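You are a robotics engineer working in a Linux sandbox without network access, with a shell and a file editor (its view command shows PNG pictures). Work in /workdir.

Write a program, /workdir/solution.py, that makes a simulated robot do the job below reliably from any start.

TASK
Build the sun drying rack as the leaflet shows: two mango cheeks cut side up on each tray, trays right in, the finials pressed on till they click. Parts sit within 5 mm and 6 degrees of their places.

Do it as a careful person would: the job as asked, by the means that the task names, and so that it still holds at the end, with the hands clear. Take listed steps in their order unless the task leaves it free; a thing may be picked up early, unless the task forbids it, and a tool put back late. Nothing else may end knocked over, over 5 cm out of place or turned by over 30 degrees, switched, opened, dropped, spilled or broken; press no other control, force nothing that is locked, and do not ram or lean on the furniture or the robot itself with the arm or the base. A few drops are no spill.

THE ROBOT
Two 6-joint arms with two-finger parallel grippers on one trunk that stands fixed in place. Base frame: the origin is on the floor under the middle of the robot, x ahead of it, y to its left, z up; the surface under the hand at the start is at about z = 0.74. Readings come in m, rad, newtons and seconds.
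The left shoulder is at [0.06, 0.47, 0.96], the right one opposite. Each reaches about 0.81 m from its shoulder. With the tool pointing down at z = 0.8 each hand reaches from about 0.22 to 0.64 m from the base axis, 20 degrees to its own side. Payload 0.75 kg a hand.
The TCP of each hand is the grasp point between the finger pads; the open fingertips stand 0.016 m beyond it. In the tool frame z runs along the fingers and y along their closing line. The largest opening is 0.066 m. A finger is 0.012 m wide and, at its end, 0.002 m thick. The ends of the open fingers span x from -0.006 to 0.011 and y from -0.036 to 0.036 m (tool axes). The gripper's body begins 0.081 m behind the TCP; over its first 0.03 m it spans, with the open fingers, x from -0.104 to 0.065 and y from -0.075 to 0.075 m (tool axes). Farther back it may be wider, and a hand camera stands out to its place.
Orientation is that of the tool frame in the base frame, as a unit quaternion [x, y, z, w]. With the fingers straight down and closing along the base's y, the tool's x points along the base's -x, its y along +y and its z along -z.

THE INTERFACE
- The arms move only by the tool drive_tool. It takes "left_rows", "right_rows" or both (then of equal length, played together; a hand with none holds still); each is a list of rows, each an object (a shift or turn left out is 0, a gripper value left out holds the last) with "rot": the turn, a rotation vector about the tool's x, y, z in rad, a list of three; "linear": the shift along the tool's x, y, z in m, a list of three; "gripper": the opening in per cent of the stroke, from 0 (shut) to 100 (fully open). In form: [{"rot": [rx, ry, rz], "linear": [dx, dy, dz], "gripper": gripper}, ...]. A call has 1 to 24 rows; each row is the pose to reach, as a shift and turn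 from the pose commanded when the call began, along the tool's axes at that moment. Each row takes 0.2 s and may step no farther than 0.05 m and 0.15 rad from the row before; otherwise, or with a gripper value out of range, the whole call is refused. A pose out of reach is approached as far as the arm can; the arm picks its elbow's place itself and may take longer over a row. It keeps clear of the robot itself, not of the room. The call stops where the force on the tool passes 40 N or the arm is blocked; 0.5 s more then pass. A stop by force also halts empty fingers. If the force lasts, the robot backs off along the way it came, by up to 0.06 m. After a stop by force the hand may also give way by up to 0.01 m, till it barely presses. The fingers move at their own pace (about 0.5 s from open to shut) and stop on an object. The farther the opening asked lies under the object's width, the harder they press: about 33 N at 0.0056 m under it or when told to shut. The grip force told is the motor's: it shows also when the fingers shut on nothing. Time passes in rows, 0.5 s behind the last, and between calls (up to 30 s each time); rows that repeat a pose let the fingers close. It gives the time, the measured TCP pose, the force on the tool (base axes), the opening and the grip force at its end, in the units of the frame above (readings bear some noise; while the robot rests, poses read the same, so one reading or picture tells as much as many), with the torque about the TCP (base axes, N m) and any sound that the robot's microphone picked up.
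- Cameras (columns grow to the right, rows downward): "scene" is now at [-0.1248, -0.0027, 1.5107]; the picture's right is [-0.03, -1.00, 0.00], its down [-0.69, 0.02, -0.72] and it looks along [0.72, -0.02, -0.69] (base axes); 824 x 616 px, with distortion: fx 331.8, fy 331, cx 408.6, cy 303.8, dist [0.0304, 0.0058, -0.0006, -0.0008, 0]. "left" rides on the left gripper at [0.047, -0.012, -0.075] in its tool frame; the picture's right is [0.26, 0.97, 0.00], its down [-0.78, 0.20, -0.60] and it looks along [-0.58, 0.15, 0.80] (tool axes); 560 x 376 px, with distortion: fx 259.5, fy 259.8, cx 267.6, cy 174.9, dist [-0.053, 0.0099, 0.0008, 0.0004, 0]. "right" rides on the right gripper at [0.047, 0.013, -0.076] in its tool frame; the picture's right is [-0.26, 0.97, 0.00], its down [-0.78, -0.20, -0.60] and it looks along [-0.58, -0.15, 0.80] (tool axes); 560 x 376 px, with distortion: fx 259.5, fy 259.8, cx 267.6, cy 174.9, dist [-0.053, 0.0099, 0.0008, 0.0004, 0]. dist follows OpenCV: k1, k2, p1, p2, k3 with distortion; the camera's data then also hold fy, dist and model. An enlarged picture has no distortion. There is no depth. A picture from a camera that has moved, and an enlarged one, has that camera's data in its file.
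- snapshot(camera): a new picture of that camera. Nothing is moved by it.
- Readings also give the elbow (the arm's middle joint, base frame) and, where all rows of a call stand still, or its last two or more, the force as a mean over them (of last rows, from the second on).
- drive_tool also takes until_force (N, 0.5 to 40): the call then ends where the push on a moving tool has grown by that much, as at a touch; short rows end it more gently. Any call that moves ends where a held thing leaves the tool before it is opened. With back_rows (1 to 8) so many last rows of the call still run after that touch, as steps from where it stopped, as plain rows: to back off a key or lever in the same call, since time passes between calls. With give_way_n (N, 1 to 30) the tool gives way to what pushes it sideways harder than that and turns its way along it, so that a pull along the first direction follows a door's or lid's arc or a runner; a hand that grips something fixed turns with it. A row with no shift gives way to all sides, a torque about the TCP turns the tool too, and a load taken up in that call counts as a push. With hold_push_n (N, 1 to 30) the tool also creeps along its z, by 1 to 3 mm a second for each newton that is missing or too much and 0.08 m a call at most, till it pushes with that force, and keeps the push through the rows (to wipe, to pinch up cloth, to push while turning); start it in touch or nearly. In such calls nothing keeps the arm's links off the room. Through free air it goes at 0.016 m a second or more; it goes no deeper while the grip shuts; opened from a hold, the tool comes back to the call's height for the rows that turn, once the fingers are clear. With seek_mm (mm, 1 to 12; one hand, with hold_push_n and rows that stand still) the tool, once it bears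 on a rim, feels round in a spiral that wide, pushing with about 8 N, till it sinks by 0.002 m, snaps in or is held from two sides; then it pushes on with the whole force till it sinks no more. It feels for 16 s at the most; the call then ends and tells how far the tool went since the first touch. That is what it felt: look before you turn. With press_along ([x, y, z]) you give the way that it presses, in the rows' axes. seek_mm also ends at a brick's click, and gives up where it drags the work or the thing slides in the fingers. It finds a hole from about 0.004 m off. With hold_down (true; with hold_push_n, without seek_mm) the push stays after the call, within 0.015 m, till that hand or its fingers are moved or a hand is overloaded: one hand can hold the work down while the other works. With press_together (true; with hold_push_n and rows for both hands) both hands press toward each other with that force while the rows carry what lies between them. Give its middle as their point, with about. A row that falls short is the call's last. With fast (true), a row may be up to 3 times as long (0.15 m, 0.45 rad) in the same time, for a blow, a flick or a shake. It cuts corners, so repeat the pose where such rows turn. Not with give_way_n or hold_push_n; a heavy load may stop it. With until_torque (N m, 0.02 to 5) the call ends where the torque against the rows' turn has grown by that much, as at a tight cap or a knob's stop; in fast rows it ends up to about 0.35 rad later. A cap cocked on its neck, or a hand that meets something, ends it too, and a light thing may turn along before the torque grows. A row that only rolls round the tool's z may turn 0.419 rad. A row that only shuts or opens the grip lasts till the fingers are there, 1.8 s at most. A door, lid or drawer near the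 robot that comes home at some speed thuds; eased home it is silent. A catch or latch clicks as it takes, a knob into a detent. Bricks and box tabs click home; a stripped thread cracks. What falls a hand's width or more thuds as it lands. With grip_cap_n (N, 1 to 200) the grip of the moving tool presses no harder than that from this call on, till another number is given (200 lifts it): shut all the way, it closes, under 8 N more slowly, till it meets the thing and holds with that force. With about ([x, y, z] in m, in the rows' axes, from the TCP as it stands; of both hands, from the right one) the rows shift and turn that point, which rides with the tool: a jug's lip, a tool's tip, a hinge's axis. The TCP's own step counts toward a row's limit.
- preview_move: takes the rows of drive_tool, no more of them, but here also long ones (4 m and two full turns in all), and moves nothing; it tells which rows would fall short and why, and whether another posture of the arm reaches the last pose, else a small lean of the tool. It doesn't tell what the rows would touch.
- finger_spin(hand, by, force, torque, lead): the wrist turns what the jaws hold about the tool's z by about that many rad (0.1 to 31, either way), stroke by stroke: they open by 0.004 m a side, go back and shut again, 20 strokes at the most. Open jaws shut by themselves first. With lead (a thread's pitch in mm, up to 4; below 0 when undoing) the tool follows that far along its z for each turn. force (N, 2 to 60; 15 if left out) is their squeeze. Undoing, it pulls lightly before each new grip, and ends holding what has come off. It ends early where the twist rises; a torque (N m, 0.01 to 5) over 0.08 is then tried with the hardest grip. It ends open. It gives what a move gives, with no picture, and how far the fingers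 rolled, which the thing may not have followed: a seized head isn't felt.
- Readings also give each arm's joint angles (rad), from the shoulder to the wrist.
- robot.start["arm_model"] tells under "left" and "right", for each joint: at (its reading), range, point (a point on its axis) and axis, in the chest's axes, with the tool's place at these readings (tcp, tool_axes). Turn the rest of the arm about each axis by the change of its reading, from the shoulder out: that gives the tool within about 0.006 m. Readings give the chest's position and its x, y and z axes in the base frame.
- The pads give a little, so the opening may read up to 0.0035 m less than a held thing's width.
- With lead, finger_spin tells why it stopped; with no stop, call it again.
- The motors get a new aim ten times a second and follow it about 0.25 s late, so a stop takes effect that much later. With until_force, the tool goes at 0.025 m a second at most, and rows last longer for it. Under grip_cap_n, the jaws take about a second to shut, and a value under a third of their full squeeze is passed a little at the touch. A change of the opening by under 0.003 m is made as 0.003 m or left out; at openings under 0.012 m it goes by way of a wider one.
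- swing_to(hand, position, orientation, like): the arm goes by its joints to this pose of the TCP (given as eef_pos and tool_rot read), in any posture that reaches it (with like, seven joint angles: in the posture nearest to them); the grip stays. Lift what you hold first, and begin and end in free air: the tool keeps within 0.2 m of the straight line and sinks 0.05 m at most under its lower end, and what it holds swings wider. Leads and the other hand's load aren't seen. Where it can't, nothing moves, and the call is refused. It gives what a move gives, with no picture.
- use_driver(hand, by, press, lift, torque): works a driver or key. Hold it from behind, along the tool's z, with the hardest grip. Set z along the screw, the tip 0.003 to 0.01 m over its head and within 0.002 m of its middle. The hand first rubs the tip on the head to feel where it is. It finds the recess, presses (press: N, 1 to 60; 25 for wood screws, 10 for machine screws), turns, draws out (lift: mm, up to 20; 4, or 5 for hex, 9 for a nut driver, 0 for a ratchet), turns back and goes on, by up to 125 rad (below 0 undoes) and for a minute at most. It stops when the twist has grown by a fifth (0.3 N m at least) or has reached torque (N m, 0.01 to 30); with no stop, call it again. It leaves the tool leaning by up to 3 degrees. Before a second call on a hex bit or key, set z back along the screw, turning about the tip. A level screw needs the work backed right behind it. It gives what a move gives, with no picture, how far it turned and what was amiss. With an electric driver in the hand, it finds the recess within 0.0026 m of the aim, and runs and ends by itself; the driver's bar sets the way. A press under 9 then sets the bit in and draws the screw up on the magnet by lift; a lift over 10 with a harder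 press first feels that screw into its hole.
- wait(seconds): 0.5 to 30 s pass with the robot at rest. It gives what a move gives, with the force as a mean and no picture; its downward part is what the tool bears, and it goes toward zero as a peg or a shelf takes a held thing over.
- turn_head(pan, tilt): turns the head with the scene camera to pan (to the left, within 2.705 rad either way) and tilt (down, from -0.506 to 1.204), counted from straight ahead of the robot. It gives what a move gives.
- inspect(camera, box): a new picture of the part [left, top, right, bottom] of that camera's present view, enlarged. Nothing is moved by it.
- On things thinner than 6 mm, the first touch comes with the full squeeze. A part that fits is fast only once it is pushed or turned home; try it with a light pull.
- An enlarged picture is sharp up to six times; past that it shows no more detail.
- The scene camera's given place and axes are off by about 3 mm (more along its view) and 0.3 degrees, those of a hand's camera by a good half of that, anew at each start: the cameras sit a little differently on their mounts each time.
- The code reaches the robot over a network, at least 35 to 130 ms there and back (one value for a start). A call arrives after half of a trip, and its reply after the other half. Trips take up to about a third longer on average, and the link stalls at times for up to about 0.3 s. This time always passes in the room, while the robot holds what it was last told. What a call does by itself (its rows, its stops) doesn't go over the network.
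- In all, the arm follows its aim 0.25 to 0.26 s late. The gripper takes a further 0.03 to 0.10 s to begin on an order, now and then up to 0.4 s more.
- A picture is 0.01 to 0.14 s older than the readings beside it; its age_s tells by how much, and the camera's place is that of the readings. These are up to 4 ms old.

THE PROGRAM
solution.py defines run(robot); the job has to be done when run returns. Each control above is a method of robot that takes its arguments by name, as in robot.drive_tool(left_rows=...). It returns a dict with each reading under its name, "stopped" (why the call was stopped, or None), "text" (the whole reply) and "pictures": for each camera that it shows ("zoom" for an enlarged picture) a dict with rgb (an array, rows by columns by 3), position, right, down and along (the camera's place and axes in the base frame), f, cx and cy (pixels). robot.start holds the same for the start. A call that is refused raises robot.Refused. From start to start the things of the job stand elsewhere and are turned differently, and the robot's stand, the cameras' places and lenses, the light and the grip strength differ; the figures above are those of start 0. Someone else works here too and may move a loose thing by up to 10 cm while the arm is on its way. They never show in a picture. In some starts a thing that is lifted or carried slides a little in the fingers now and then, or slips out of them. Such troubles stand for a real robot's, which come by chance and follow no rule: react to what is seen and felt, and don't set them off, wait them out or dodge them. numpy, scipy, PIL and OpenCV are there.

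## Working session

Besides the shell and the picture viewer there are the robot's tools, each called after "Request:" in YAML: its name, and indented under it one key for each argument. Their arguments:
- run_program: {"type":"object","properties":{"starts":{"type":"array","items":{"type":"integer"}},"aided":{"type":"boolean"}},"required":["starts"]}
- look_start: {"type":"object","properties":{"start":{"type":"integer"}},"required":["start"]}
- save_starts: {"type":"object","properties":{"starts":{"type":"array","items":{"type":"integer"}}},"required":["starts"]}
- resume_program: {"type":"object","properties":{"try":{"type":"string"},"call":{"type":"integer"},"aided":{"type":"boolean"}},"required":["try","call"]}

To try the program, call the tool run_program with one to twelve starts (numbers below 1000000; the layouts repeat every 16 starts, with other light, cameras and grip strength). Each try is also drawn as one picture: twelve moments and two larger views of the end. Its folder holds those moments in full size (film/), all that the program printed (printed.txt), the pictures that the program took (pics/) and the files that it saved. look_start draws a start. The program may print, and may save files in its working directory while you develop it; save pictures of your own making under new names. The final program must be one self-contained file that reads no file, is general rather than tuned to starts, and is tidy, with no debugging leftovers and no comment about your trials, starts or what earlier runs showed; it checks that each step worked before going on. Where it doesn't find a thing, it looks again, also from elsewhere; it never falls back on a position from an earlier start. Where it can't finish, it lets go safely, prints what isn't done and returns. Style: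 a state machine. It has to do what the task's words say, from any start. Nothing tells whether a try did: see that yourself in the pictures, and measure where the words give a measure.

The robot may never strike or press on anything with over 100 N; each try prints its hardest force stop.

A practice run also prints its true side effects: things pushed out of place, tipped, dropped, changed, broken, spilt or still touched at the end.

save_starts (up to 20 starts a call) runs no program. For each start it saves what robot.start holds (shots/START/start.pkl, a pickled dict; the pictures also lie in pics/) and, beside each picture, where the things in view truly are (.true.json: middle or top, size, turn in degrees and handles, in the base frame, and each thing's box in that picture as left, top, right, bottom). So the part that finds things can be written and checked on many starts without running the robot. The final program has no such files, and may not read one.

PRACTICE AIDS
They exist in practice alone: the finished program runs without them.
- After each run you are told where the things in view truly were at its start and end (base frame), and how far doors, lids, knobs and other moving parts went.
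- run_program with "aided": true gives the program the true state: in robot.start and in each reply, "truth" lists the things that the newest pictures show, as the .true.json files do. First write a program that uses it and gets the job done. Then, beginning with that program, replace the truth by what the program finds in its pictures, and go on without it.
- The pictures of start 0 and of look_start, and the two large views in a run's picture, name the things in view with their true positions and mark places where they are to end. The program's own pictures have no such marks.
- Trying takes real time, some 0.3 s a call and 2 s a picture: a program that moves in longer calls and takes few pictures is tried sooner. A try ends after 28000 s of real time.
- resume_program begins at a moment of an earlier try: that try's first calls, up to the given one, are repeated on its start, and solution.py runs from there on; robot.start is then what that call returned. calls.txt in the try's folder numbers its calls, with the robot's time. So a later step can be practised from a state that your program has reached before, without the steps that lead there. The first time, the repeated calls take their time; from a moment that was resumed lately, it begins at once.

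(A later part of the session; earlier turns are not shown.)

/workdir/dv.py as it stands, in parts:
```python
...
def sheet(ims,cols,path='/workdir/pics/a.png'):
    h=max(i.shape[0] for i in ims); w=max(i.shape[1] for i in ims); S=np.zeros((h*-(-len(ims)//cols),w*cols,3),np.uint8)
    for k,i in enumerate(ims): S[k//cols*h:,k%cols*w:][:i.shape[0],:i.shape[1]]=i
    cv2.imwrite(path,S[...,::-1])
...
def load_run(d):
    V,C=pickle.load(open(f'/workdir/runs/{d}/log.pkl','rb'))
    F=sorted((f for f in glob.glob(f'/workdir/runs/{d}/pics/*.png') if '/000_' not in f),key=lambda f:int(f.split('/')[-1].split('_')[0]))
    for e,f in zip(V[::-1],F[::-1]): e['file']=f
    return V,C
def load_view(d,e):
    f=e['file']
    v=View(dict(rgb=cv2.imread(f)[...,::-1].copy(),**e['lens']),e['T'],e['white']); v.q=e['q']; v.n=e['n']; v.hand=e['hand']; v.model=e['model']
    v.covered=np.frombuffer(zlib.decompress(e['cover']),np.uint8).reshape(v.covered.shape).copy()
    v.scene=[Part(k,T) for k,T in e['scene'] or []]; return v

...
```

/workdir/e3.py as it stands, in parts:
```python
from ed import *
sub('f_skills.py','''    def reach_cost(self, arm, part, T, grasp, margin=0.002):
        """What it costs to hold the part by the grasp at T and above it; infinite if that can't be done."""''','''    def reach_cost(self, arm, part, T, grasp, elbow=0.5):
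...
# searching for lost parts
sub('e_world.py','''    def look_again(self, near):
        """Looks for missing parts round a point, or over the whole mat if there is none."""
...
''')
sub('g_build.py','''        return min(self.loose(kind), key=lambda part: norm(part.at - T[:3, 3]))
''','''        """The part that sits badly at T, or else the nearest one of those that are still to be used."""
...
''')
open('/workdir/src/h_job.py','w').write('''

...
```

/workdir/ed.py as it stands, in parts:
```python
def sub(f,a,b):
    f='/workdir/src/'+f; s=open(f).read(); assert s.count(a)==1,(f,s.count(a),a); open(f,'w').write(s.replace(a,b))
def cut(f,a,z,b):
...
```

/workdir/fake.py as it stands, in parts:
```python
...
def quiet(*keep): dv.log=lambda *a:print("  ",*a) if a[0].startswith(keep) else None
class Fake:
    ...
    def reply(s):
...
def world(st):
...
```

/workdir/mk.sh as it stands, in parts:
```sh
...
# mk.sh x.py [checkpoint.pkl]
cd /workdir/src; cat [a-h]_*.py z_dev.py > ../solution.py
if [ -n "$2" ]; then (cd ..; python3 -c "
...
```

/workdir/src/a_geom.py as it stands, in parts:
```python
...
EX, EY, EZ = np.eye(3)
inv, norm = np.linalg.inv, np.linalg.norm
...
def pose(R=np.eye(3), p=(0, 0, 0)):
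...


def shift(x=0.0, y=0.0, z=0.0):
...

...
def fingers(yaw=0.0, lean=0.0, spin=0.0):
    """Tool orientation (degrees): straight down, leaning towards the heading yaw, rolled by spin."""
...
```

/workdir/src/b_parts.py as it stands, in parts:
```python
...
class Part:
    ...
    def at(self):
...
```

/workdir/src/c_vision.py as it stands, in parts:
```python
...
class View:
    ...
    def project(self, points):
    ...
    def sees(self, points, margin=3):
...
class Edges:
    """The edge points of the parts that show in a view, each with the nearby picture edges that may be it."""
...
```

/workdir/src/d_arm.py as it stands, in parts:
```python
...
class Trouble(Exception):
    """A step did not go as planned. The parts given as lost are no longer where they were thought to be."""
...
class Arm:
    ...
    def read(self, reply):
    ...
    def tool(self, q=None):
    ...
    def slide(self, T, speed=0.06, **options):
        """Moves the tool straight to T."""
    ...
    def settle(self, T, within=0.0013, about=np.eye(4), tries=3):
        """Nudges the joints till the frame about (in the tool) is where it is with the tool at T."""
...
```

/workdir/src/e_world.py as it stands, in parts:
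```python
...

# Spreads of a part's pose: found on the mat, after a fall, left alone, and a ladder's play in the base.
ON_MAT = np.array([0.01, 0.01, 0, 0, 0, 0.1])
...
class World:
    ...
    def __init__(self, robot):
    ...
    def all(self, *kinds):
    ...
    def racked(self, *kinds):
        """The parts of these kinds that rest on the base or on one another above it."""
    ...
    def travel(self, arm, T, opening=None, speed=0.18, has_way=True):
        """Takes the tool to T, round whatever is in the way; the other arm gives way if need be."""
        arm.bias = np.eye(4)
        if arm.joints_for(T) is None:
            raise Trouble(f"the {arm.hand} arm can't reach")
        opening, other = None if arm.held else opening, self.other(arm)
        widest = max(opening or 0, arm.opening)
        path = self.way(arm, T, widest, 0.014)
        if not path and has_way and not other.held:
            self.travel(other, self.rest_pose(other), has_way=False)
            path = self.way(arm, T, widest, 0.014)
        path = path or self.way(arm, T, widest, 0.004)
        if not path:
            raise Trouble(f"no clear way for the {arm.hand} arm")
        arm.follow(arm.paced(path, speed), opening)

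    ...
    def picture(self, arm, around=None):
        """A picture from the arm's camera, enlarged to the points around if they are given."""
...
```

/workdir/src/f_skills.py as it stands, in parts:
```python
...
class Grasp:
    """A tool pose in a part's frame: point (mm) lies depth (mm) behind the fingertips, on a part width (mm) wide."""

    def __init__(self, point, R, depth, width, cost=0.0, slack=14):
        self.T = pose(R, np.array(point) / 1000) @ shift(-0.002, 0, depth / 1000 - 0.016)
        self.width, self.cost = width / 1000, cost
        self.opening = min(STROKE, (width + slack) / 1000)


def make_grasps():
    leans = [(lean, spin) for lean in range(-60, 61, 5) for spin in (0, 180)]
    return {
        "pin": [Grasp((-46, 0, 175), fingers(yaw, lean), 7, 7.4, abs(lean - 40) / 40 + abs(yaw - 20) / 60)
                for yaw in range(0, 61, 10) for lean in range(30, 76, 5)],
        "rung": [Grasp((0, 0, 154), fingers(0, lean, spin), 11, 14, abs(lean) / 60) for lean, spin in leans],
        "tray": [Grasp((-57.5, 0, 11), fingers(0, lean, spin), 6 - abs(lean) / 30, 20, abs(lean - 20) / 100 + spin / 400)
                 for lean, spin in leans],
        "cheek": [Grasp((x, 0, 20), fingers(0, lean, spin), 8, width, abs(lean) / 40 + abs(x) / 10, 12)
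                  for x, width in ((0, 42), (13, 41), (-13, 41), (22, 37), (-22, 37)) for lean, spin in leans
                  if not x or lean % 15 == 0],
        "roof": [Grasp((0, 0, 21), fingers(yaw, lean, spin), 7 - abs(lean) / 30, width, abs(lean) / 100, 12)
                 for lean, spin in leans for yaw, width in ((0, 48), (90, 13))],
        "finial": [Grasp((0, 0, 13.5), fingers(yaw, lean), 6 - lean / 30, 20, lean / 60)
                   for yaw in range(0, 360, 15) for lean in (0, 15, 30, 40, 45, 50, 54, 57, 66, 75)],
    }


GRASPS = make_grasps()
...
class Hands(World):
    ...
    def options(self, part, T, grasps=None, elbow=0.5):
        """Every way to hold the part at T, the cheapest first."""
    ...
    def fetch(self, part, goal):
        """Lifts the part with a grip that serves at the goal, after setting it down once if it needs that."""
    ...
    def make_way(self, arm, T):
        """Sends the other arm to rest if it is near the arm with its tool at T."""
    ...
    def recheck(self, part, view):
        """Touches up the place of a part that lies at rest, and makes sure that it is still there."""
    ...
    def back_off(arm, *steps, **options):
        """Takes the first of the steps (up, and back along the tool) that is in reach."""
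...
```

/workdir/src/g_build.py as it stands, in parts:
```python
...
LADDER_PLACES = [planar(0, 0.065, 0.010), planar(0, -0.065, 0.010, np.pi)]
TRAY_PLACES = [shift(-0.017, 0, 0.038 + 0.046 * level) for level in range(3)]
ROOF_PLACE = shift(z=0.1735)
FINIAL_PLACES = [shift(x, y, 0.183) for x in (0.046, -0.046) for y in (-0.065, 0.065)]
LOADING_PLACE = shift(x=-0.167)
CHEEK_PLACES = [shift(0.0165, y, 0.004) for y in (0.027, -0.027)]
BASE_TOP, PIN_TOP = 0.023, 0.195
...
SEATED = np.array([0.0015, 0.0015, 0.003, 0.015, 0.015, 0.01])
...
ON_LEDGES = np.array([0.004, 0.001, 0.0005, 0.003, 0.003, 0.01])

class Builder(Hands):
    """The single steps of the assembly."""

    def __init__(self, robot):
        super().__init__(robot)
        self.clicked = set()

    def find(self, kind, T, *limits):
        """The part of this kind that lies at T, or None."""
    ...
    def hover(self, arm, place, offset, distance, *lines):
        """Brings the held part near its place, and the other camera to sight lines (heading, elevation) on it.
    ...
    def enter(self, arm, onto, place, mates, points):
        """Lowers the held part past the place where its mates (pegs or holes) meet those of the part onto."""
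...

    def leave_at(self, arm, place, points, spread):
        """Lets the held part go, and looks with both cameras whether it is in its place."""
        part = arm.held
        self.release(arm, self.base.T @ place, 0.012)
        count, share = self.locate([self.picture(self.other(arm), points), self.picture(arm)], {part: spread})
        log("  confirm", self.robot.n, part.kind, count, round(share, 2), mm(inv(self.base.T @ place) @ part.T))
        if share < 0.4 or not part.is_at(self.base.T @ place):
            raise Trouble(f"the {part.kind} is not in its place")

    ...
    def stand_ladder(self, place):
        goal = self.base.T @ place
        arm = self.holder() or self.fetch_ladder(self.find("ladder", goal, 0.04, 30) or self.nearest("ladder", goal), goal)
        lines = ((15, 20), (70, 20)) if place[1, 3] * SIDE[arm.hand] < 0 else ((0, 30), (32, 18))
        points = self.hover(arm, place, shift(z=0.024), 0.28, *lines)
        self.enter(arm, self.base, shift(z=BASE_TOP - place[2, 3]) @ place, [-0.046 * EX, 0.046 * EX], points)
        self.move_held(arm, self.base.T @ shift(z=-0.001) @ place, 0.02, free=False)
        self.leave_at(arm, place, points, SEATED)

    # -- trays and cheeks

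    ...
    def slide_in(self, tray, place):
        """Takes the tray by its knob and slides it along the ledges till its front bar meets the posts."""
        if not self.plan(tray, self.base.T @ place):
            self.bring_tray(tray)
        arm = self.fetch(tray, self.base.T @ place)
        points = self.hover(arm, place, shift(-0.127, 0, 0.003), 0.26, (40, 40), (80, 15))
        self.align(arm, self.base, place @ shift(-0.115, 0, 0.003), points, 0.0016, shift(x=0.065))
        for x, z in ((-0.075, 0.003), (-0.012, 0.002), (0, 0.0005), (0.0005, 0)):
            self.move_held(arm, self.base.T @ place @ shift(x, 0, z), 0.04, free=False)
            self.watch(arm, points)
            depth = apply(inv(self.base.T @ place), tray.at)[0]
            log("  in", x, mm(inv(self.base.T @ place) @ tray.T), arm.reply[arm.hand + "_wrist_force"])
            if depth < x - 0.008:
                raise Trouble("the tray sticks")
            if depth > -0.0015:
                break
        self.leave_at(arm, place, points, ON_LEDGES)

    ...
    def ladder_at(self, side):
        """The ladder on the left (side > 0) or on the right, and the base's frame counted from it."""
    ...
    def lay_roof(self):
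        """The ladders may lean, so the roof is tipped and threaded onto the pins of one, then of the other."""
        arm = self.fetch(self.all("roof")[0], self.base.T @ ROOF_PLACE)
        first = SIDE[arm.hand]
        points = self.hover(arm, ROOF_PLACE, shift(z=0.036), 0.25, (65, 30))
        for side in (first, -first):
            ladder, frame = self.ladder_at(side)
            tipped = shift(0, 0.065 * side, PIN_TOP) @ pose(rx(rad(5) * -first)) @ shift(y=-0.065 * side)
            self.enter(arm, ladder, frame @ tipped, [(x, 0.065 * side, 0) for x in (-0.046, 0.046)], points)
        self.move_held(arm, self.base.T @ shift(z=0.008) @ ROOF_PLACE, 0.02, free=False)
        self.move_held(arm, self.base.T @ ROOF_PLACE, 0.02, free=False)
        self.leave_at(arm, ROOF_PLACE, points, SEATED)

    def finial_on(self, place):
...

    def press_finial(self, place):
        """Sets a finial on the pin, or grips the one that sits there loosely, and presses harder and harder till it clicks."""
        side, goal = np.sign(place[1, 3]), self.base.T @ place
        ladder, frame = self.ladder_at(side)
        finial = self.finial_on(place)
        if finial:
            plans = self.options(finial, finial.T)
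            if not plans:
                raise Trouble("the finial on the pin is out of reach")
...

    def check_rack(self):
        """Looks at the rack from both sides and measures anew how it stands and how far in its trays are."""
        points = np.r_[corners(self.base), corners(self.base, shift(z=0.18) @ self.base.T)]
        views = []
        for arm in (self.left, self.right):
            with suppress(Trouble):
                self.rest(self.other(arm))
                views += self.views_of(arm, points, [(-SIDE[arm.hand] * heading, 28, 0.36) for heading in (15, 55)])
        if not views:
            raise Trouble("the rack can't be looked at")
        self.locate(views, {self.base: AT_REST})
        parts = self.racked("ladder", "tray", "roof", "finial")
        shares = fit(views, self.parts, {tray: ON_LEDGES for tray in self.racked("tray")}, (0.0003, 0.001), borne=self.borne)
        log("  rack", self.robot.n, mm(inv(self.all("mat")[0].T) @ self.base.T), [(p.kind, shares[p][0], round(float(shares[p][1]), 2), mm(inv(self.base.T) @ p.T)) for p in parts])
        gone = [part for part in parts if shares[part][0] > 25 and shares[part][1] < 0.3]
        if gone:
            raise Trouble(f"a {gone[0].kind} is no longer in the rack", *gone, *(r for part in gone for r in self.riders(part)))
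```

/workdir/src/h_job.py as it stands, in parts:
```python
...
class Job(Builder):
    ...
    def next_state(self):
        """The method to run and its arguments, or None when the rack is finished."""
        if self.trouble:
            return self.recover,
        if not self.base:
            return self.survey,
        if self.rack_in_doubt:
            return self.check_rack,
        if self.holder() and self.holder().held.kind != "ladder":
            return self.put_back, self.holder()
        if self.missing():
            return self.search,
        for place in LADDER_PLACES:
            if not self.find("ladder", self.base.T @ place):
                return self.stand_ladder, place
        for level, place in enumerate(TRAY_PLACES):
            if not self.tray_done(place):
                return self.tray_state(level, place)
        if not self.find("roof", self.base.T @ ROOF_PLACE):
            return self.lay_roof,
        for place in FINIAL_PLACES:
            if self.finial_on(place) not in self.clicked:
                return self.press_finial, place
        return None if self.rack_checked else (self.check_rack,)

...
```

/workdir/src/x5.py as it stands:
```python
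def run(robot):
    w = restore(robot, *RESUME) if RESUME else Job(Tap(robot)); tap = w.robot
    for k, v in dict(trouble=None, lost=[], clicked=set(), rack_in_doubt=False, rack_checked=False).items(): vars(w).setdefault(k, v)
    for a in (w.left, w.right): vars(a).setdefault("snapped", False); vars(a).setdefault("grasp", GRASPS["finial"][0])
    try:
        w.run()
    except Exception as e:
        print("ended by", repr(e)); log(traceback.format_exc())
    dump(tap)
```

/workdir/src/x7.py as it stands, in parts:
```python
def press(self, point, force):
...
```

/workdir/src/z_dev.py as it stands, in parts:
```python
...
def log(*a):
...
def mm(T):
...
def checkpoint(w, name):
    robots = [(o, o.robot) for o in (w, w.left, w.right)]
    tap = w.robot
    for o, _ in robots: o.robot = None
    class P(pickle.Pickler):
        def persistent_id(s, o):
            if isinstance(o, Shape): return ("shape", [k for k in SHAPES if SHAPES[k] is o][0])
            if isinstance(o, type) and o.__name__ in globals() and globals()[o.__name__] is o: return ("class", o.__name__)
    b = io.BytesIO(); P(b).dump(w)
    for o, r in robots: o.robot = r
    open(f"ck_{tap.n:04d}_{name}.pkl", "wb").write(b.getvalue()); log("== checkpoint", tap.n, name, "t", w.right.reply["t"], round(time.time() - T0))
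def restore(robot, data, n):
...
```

View /workdir/pics/a.png

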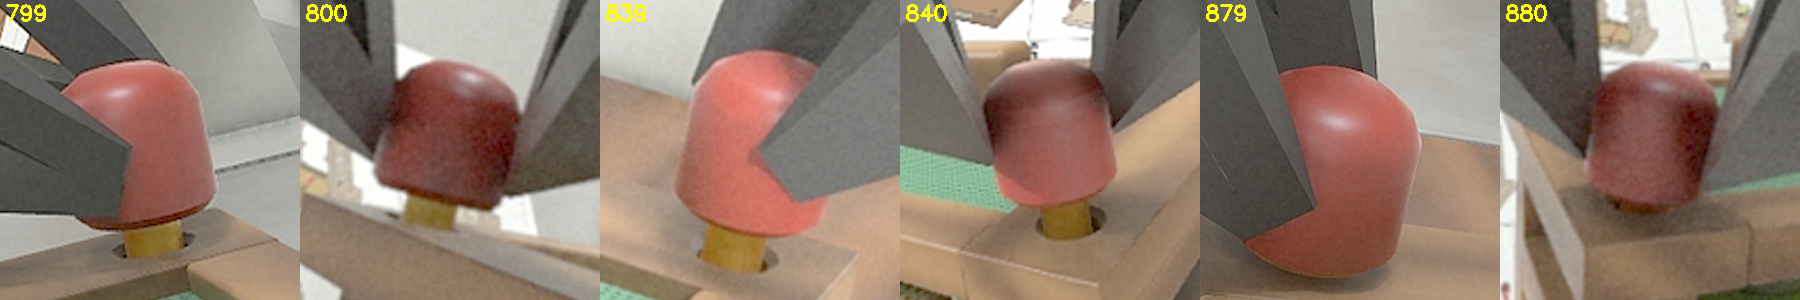

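```bash
cd /workdir && cat > e4.py <<'E'
from ed import *
sub('f_skills.py','''    def __init__(self, point, R, depth, width, cost=0.0, slack=14):
        self.T = pose(R, np.array(point) / 1000) @ shift(-0.002, 0, depth / 1000 - 0.016)''','''    def __init__(self, point, R, depth, width, cost=0.0, slack=14, below=0):
        self.T = pose(R, np.array(point) / 1000) @ shift(-0.002 - below / 1000, 0, depth / 1000 - 0.016)''')
sub('f_skills.py','''"""A tool pose in a part's frame: point (mm) lies depth (mm) behind the fingertips, on a part width (mm) wide."""''',
 '''"""A tool pose in a part's frame: point lies depth behind the fingertips and below their middle line (all in mm)."""''')
sub('f_skills.py','''(0, 15, 30, 40, 45, 50, 54, 57, 66, 75)],
''','''(0, 15, 30, 40, 45, 50, 54, 57, 66, 75)],
        "finial top": [Grasp((0, 0, 20), fingers(yaw, lean), 15, 0, abs(lean - 70) / 10, 0, 10.7)
                       for yaw in range(0, 360, 15) for lean in (62, 66, 70, 74)],
''')
sub('g_build.py','''ROOF_PLACE = shift(z=0.1735)
FINIAL_PLACES = [shift(x, y, 0.183)''','''ROOF_PLACE = shift(z=0.174)
FINIAL_PLACES = [shift(x, y, 0.184)''')
cut('g_build.py','# Spreads of a part','class Builder','''# The spread of each kind's pose in its place.
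PLAY = {"ladder": np.array([0.0015, 0.0015, 0.003, 0.015, 0.015, 0.01]),
        "tray": np.array([0.004, 0.001, 0.0005, 0.003, 0.003, 0.01]),
        "roof": np.array([0.0015, 0.0015, 0.003, 0.015, 0.015, 0.01]),
        "finial": np.array([0.001, 0.001, 0.003, 0.01, 0.01, 0])}
PRESS_FORCES = (16, 24, 30)


''')
sub('g_build.py','def leave_at(self, arm, place, points, spread):','def leave_at(self, arm, place, points):')
sub('g_build.py','{part: spread})','{part: PLAY[part.kind]})')
sub('g_build.py','''        self.leave_at(arm, place, points, SEATED)

    # -- trays''','''        self.leave_at(arm, place, points)

    # -- trays''')
sub('g_build.py','points, ON_LEDGES)','points)')
sub('g_build.py','ROOF_PLACE, points, SEATED)','ROOF_PLACE, points)')
cut('g_build.py','    def press_finial(self, place):','    def check_rack','''    def set_finial(self, place):
        """Sets a finial on the pin, where it rests just short of its seat."""
        side = np.sign(place[1, 3])
        spare = [part for part in self.all("finial") if part not in map(self.finial_on, FINIAL_PLACES)]
        finial = max(spare, key=lambda part: part.at[2] + 0.1 * side * part.at[1])
        arm = self.fetch(finial, self.base.T @ place)
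        points = self.hover(arm, place, shift(z=0.023), 0.20, (75, 20))
        ladder, frame = self.ladder_at(side)
        self.enter(arm, ladder, frame @ shift(z=PIN_TOP - place[2, 3]) @ place, [0 * EZ], points)
        if arm.snapped:
            self.clicked.add(finial)
        self.leave_at(arm, place, points)

    def press_finial(self, finial):
        """Presses on the finial's top with the shut fingers, harder and harder till it clicks."""
        plans = self.options(finial, finial.T, GRASPS["finial top"])
        if not plans:
            raise Trouble("the top of the finial is out of reach")
        arm, grasp = plans[0].arm, plans[0].grasp
        self.make_way(arm, finial.T @ grasp.T)
        self.travel(arm, shift(z=0.018) @ finial.T @ grasp.T, 0)
        self.recheck(finial, self.picture(arm))
        T, arm.snapped = finial.T @ grasp.T, False
        log("press", arm.hand, mm(inv(self.base.T) @ T))
        arm.slide(shift(z=0.007) @ T, 0.04)
        arm.settle(shift(z=0.007) @ T, 0.0015)
        arm.slide(T, 0.02, free=False)
        for force in PRESS_FORCES:
            if not arm.snapped:
                arm.press(finial.at, force)
                log("  pressed", force, arm.snapped, mm(inv(T) @ arm.tool()), arm.reply[arm.hand + "_wrist_force"])
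        if not arm.snapped:
            raise Trouble("the finial did not click")
        self.clicked.add(finial)
        self.back_off(arm, (0.02, 0.005), (0.012, 0.02))

''')
sub('g_build.py','{tray: ON_LEDGES for tray in self.racked("tray")}','{part: PLAY[part.kind] for part in parts}')
sub('h_job.py','''            if self.finial_on(place) not in self.clicked:
                return self.press_finial, place
''','''            if not self.finial_on(place):
                return self.set_finial, place
            if self.finial_on(place) not in self.clicked:
                return self.press_finial, self.finial_on(place)
''')
sub('e_world.py','widest = max(opening or 0, arm.opening)','widest = max(opening or 0, arm.opening)')
sub('z_dev.py','"t", w.right.reply["t"]','"t", max(w.right.reply["t"], w.left.reply["t"])')
E
python3 e4.py; cat > t23.py <<'E'
exec(open('fake.py').read())
quiet('TROUBLE','press')
for st in map(int,sys.argv[1:]):
    w=world(st); B=w.base.T
    for kind,places in (('ladder',LADDER_PLACES),('tray',TRAY_PLACES),('roof',[ROOF_PLACE]),('cheek',[t@c for t in TRAY_PLACES for c in CHEEK_PLACES])):
        for p,T in zip(w.all(kind),places): p.T=B@T
    w.run(); print(st,w.robot.n)
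E
python3 t23.py 0 1 3 & python3 t23.py 5 10; wait; ./mk.sh x5.py runs/020_start5/ck_0715_press_finial.pkl
```

```text
   press right [ 47.7 -62.1 216.3 -56.8  98.4  39.8]
   press left [ 46.9  61.7 216.3  70.5  91.9 -49.4]
   press right [-42.6 -65.  216.3  -0.  110.   -0. ]
   press right [-42.7  65.9 216.3 -14.4 109.3  10.1]
The rack is built.
0 71
   press right [ 47.7 -62.1 216.3 -56.8  98.4  39.8]
   press left [ 46.   61.6 216.3  83.7  83.7 -58.6]
   press right [-42.6 -65.  216.3   0.  110.   -0. ]
   press right [-42.6  65.  216.3   0.  110.   -0. ]
The rack is built.
1 72
   press right [ 48.4 -62.6 216.3 -42.9 103.5  30. ]
   press left [ 46.9  61.7 216.3  70.5  91.9 -49.4]
   press right [-42.6 -65.  216.3  -0.  110.    0. ]
   press right [-42.6  65.  216.3   0.  110.   -0. ]
The rack is built.
3 73
   press right [ 48.4 -62.6 216.3 -42.9 103.5  30. ]
   press right [-42.6 -65.  216.3   0.  110.    0. ]
   press right [-42.7  65.9 216.3 -14.4 109.3  10.1]
The rack is built.
5 77
   press right [ 48.4 -62.6 216.3 -42.9 103.5  30. ]
   press left [ 47.7  62.1 216.3  56.8  98.4 -39.8]
   press right [-42.6 -65.  216.3  -0.  110.    0. ]
   press right [-42.6  65.  216.3   0.  110.    0. ]
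The rack is built.
10 74
```

Request:
resume_program:
  try: "runs/020_start5"
  call: 715

```text
start 5: the program ran to its end; ended at 1202 s after 261 calls; force stops 0; side effects: rack finial3 is still touched; picture: runs/024_start5/film.png
truly, at the start (base frame, m): ladder side middle [0.625, -0.207, 0.842], turned -90.0 degrees; ladder side middle [0.625, -0.272, 0.842], turned -90.0 degrees; cane tray middle [0.623, 0.118, 0.757], turned -90.0 degrees; mango cheek middle [0.391, -0.181, 0.759], turned 55.0 degrees; mango cheek middle [0.497, -0.232, 0.759], turned -5.0 degrees; cane tray middle [0.623, 0.283, 0.757], turned -90.0 degrees; mango cheek middle [0.422, -0.337, 0.759], turned 5.0 degrees; mango cheek middle [0.497, -0.337, 0.759], turned 0.0 degrees; cane tray middle [0.461, 0.283, 0.757], turned -90.0 degrees; mango cheek middle [0.411, -0.435, 0.759], turned -25.0 degrees; mango cheek middle [0.497, -0.442, 0.759], turned 5.0 degrees; net roof middle [0.662, -0.411, 0.763], turned -157.0 degrees; red finial middle [0.411, 0.166, 0.758], turned -117.0 degrees; red finial middle [0.485, 0.158, 0.758], turned -90.0 degrees; red finial middle [0.447, -0.009, 0.758], turned -87.0 degrees; red finial middle [0.514, 0.065, 0.758], turned -87.0 degrees
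truly, at the end (base frame, m): ladder side middle [0.621, -0.007, 0.85], turned -90.0 degrees; ladder side middle [0.621, -0.126, 0.851], turned 90.0 degrees; cane tray middle [0.604, -0.066, 0.795], turned -90.0 degrees; mango cheek middle [0.619, -0.04, 0.801], turned 89.0 degrees; cane tray middle [0.604, -0.066, 0.887], turned -90.0 degrees; mango cheek middle [0.62, -0.04, 0.847], turned 90.0 degrees; cane tray middle [0.604, -0.066, 0.841], turned -90.0 degrees; mango cheek middle [0.62, -0.037, 0.893], turned -90.0 degrees; mango cheek middle [0.621, -0.092, 0.893], turned 91.0 degrees; net roof middle [0.621, -0.066, 0.937], turned -90.0 degrees; red finial middle [0.667, -0.002, 0.942], turned -143.0 degrees; red finial middle [0.485, 0.158, 0.758], turned -90.0 degrees; red finial middle [0.667, -0.13, 0.942], turned -93.0 degrees; red finial middle [0.578, -0.127, 0.995], turned -89.0 degrees; rack plinth middle [0.62, -0.067, 0.76], turned -90.0 degrees; rack work board middle [0.54, -0.067, 0.752], turned -90.0 degrees
trouble 970 set_finial the finial does not go into its place
ended by TypeError("can't multiply sequence by non-int of type 'numpy.bool'")
```

```bash
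cd /workdir && grep -E "press|heard|TROUBLE|confirm|entered" runs/024_start5/log.txt | cut -c1-160; grep "  rack" runs/024_start5/log.txt | tail -1
```

```text
  entered [0.6 -0.1 -8.6 | 0.2 -0.1 -0.0] [3.6, 2.8, 5.9]
  confirm 743 finial 57 0.8 [-0.2 0.6 1.7 | -0.0 -0.0 0.0]
== checkpoint 743 press_finial t 969.0 38
press right [49.8 -60.9 217.9 | -42.8 103.5 30.0]
  pressed 16 False [0.9 -0.6 -0.4 | 0.2 -0.2 0.2] [3.1, 1.2, 2.6]
   # 750 981.0 ['heard: snap']
  pressed 24 True [2.8 -1.8 -0.9 | 0.4 -0.1 0.9] [-0.3, -0.4, 6.1]
  entered [0.2 0.1 -1.0 | -1.0 -1.0 -0.3] [1.2, 0.1, 4.4]
  entered [0.3 -0.5 -1.3 | -0.8 -0.4 0.1] [0.9, 0.7, 3.8]
  entered [-0.6 0.0 -8.4 | -0.1 0.0 -0.1] [-1.9, 1.9, 3.6]
  confirm 856 finial 46 0.85 [-0.9 0.6 1.5 | 0.0 0.0 0.0]
== checkpoint 856 press_finial t 1088.4 215
press left [46.2 64.6 217.8 | 28.7 107.2 -20.1]
   # 861 1098.0 ['heard: snap']
  pressed 16 True [-0.2 -0.9 -1.1 | 0.5 -0.1 0.1] [-5.0, 7.5, 5.5]
  entered [1.3 1.3 -1.9 | 1.5 -0.2 -0.3] [-0.6, -1.1, 8.4]
  entered [0.9 0.9 -2.6 | 0.4 -0.2 -0.0] [-1.1, -0.1, 4.5]
  entered [1.0 1.6 -2.5 | 1.4 -2.3 0.2] [3.3, 1.9, 9.9]
  entered [1.3 2.7 -0.6 | 0.6 -0.5 0.2] [2.7, 2.2, 7.4]
TROUBLE 970 the finial does not go into its place
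  rack 976 [-0.6 0.2 -0.0 | 0.0 -0.0 -0.2] [('ladder', 293, 0.82, '[-0.4 66.1 10.3 | 0.4 -0.2 0.3]'), ('ladder', 109, 0.83, '[-0.3 -64.5 10.3 | -0.1 -0.5 -179.6]'), ('roof', 243, 0.8, '[-0.7 0.8 174.7 | -0.1 -0.3 0.2]'), ('tray', 104, 0.89, '[-17.6 0.2 83.9 | -0.1 -0.1 0.1]'), ('tray', 101, 0.97, '[-17.5 1.0 38.0 | -0.2 -0.0 0.0]'), ('finial', 62, 0.9, '[44.9 65.5 184.7 | 0.1 0.1 0.0]'), ('finial', 48, 0.96, '[46.5 -63.6 184.1 | 0.0 -0.1 -0.1]'), ('tray', 114, 0.9, '[-17.6 0.3 130.0 | -0.0 -0.2 0.1]')]
```

```bash
cd /workdir; awk '/checkpoint 8[0-9][0-9] set_finial/,/TROUBLE/' runs/024_start5/log.txt | grep -E "pick|align|entered|measure" | sed "s/\['.*//; s/base.*//" | cut -c1-130 | paste - - | sed 's/  */ /g' | tail -24; python3 -c "
from dv import *
V,C=load_run('024_start5')
for n,name,kw,r in C:
    if 940<n<971 and name=='drive_tool': print(n,len(kw['right_rows']),np.round(r['right_eef_pos'],4),r['right_joint angles'],r['right_wrist_force'])
"
```

```text
pick finial right grasp [-4.1 -4.1 23.5 | -54.3 131.0 19.7]	 measure 873 33 0.82 moved [0.9 -0.7 1.2 | -0.5 -0.3 -0.0] bias [-0.5 1.0 0.1 | -0.2 0.3 -0.0] 
 measure 879 32 0.85 moved [-1.8 -0.6 1.2 | 1.7 1.6 0.1] bias [-0.7 0.5 0.5 | -0.0 0.2 -0.2]	 align [-2.4 -1.2 2.7 | 1.9 1.2 0.0] 
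 measure 885 30 0.96 moved [-0.0 -0.2 0.1 | 0.1 -0.1 -0.0] bias [-0.8 0.5 1.0 | -0.1 0.1 0.0]	 align [-1.7 -0.6 0.5 | 0.2 -0.2 -0.1] 
 measure 891 30 0.97 moved [0.2 -0.0 0.2 | 0.2 -0.2 -0.0] bias [-0.6 0.7 1.1 | -0.1 0.1 0.0]	 align [0.6 0.4 -0.6 | 0.1 -0.0 -0.1] 
 measure 894 31 0.75 moved [-0.2 -1.2 -0.7 | 0.7 0.3 -0.0] bias [-2.0 1.6 0.6 | 0.2 0.1 -0.0]	 entered [1.3 1.3 -1.9 | 1.5 -0.2 -0.3] [-0.6, -1.1, 8.4]
 measure 901 29 0.95 moved [-0.1 1.8 0.4 | 0.6 1.3 0.1] bias [-0.7 0.2 0.9 | -0.1 0.1 -0.1]	 align [0.8 1.6 -0.3 | 0.7 1.4 -0.1] 
 measure 907 32 0.94 moved [0.1 -0.1 -0.3 | 0.1 -0.1 0.0] bias [-0.9 0.3 0.8 | -0.1 0.1 -0.1]	 align [-1.2 1.8 -1.0 | 0.1 -0.2 0.2] 
 measure 913 32 0.9 moved [0.1 -0.0 -0.2 | -0.0 0.0 -0.0] bias [-0.9 0.4 0.5 | -0.0 0.1 -0.1]	 align [-1.0 -0.4 -2.1 | -0.3 0.2 0.0] 
 measure 919 32 0.82 moved [-0.1 0.3 -0.0 | 0.1 0.0 0.0] bias [-0.7 -0.2 0.4 | 0.1 0.0 -0.1]	 align [0.0 -0.1 -2.4 | 0.0 -0.1 -0.0] 
 measure 923 31 0.9 moved [0.0 0.1 0.2 | 0.1 0.0 0.0] bias [-0.7 -0.1 0.7 | -0.1 0.1 -0.0]	 align [-0.3 0.5 -0.2 | 0.1 0.2 0.1] 
 measure 926 32 0.83 moved [-0.0 -0.1 -0.2 | 0.0 -0.0 0.0] bias [-1.0 0.0 0.3 | 0.0 0.1 -0.0]	 entered [0.9 0.9 -2.6 | 0.4 -0.2 -0.0] [-1.1, -0.1, 4.5]
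 measure 933 32 0.8 moved [-0.3 -0.4 -0.2 | 0.4 2.4 0.0] bias [-1.2 0.1 0.6 | -0.0 -0.0 -0.0]	 align [1.6 0.0 2.7 | 0.9 1.8 -0.2] 
 measure 938 32 0.87 moved [0.1 0.1 -0.0 | 0.1 -0.0 0.0] bias [-1.1 0.2 0.7 | -0.1 -0.0 0.1]	 align [0.0 0.0 -0.1 | 0.3 -0.4 -0.1] 
 measure 941 32 0.86 moved [0.3 -1.2 0.3 | 0.9 -1.7 0.1] bias [-1.7 1.4 0.7 | 0.1 0.1 -0.0]	 entered [1.0 1.6 -2.5 | 1.4 -2.3 0.2] [3.3, 1.9, 9.9]
 measure 948 32 0.95 moved [-0.5 1.9 0.0 | -0.9 1.0 0.0] bias [-0.7 -0.3 0.6 | 0.0 0.1 -0.1]	 align [-1.4 2.2 -0.3 | -1.0 1.0 0.0] 
 measure 954 32 0.95 moved [0.2 -0.2 -0.0 | -0.1 -0.0 -0.0] bias [-0.7 0.1 0.4 | -0.1 0.1 -0.0]	 align [-0.4 -0.1 -1.2 | -0.2 0.1 -0.1] 
 measure 960 33 0.87 moved [0.1 0.2 0.0 | 0.0 0.0 0.0] bias [-0.4 -0.1 0.3 | -0.0 0.1 -0.0]	 align [1.5 -0.7 -0.8 | 0.0 -0.2 0.0] 
 measure 966 31 0.9 moved [0.1 -0.0 0.8 | 0.0 -0.0 -0.0] bias [0.1 0.1 1.0 | -0.1 0.1 0.1]	 align [-0.3 -0.5 0.0 | -0.1 0.2 -0.2] 
 measure 969 32 0.81 moved [-0.2 -0.7 -0.3 | -0.2 0.0 -0.0] bias [-0.9 0.7 0.7 | -0.0 0.1 0.1]	 entered [1.3 2.7 -0.6 | 0.6 -0.5 0.2] [2.7, 2.2, 7.4]
942 3 [ 0.572 -0.136  0.961] [0.555, 0.504, 0.0, 1.326, 0.119, 0.641, -0.335] [-1.4, 0.0, -5.1]
943 3 [ 0.573 -0.135  0.964] [0.555, 0.52, 0.0, 1.276, 0.105, 0.705, -0.314] [-12.3, -6.5, -2.4]
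944 1 [ 0.573 -0.135  0.964] [0.557, 0.522, 0.0, 1.274, 0.103, 0.705, -0.311] [-10.9, -6.6, -2.3]
945 1 [ 0.573 -0.134  0.964] [0.557, 0.522, 0.0, 1.274, 0.103, 0.705, -0.311] [-12.4, -7.2, -2.2]
946 1 [ 0.573 -0.134  0.965] [0.557, 0.522, 0.0, 1.271, 0.103, 0.71, -0.311] [-10.7, -6.8, -2.4]
949 2 [ 0.573 -0.137  0.966] [0.55, 0.508, 0.0, 1.302, 0.129, 0.674, -0.337] [12.7, 8.7, 0.0]
950 1 [ 0.574 -0.138  0.966] [0.548, 0.506, 0.0, 1.304, 0.126, 0.672, -0.335] [8.5, 5.9, -0.8]
951 1 [ 0.574 -0.137  0.964] [0.552, 0.51, 0.0, 1.304, 0.12, 0.667, -0.328] [-2.5, -2.5, 1.3]
952 1 [ 0.574 -0.137  0.963] [0.552, 0.51, 0.0, 1.304, 0.12, 0.667, -0.328] [-2.9, -2.0, 0.7]
955 2 [ 0.573 -0.136  0.963] [0.552, 0.511, 0.0, 1.304, 0.129, 0.67, -0.339] [-4.0, -2.2, 0.6]
956 1 [ 0.574 -0.136  0.963] [0.55, 0.511, 0.0, 1.304, 0.127, 0.668, -0.339] [-1.9, -1.4, 0.4]
957 1 [ 0.574 -0.137  0.963] [0.55, 0.511, 0.0, 1.304, 0.127, 0.668, -0.339] [-1.8, -0.9, 0.4]
958 1 [ 0.576 -0.137  0.964] [0.548, 0.511, 0.0, 1.304, 0.127, 0.661, -0.339] [0.5, 0.3, 1.4]
961 2 [ 0.575 -0.138  0.963] [0.548, 0.511, 0.0, 1.304, 0.127, 0.668, -0.333] [-4.7, -3.2, -1.7]
962 1 [ 0.575 -0.138  0.963] [0.548, 0.511, 0.0, 1.304, 0.126, 0.668, -0.333] [3.1, 2.7, -3.3]
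963 1 [ 0.574 -0.137  0.963] [0.55, 0.511, 0.0, 1.304, 0.124, 0.668, -0.332] [3.4, 1.3, -3.8]
964 1 [ 0.574 -0.137  0.964] [0.55, 0.51, 0.0, 1.304, 0.122, 0.67, -0.328] [-1.3, -0.5, -5.7]
967 5 [ 0.575 -0.133  0.961] [0.552, 0.517, 0.0, 1.312, 0.141, 0.635, -0.347] [2.7, 2.2, 7.4]
970 3 [ 0.577 -0.136  0.964] [0.552, 0.515, 0.0, 1.299, 0.12, 0.656, -0.332] [-0.1, -0.1, -5.8]
```

```bash
cd /workdir && cat > t22.py <<'E'
from dv import *
def crops(d,ns,cols=4,size=330,kind='finial',span=.024,dots=True):
    V,C=load_run(d); V={e['n']:e for e in V}; ims=[]
    for n in ns:
        v=load_view(d,V[n]); p=max((p for p in v.scene if p.kind==kind and v.sees(p.at[None],-1)[0] or p.kind==kind),key=lambda p:p.at[2])
        x,y=v.project(p.at[None])[0]; s=span*v.focal[0]/norm(p.at-v.T[:3,3])*1.1; h=size/2
        M=np.array([[-h/s,0,h+h*x/s],[0,-h/s,h+h*y/s]])
        im=cv2.warpAffine(v.rgb,M,(size,size),flags=cv2.INTER_CUBIC); im=((im/255.)**.6*255).astype(np.uint8); cv2.putText(im,str(n),(5,20),0,.7,(255,255,0),2)
        e=Edges(v,v.scene,v.scene,2); hit=(e.merit*(np.abs(e.offsets)<1)).max(1)
        for (a,b),k,c in zip(e.uv@M[:,:2].T+M[:,2],hit,e.crease):
            if dots: cv2.circle(im,(int(a*16),int(b*16)),22,(80,120,255) if c else (0,255,255) if k>.15 else (255,0,255),-1,cv2.LINE_AA,4)
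        ims.append(im)
    sheet(ims,cols)
E
python3 -c "
from t22 import *
crops('024_start5',[890,893,937,940,891,894,938,941],4,440)"
```

```text
(no output)
```

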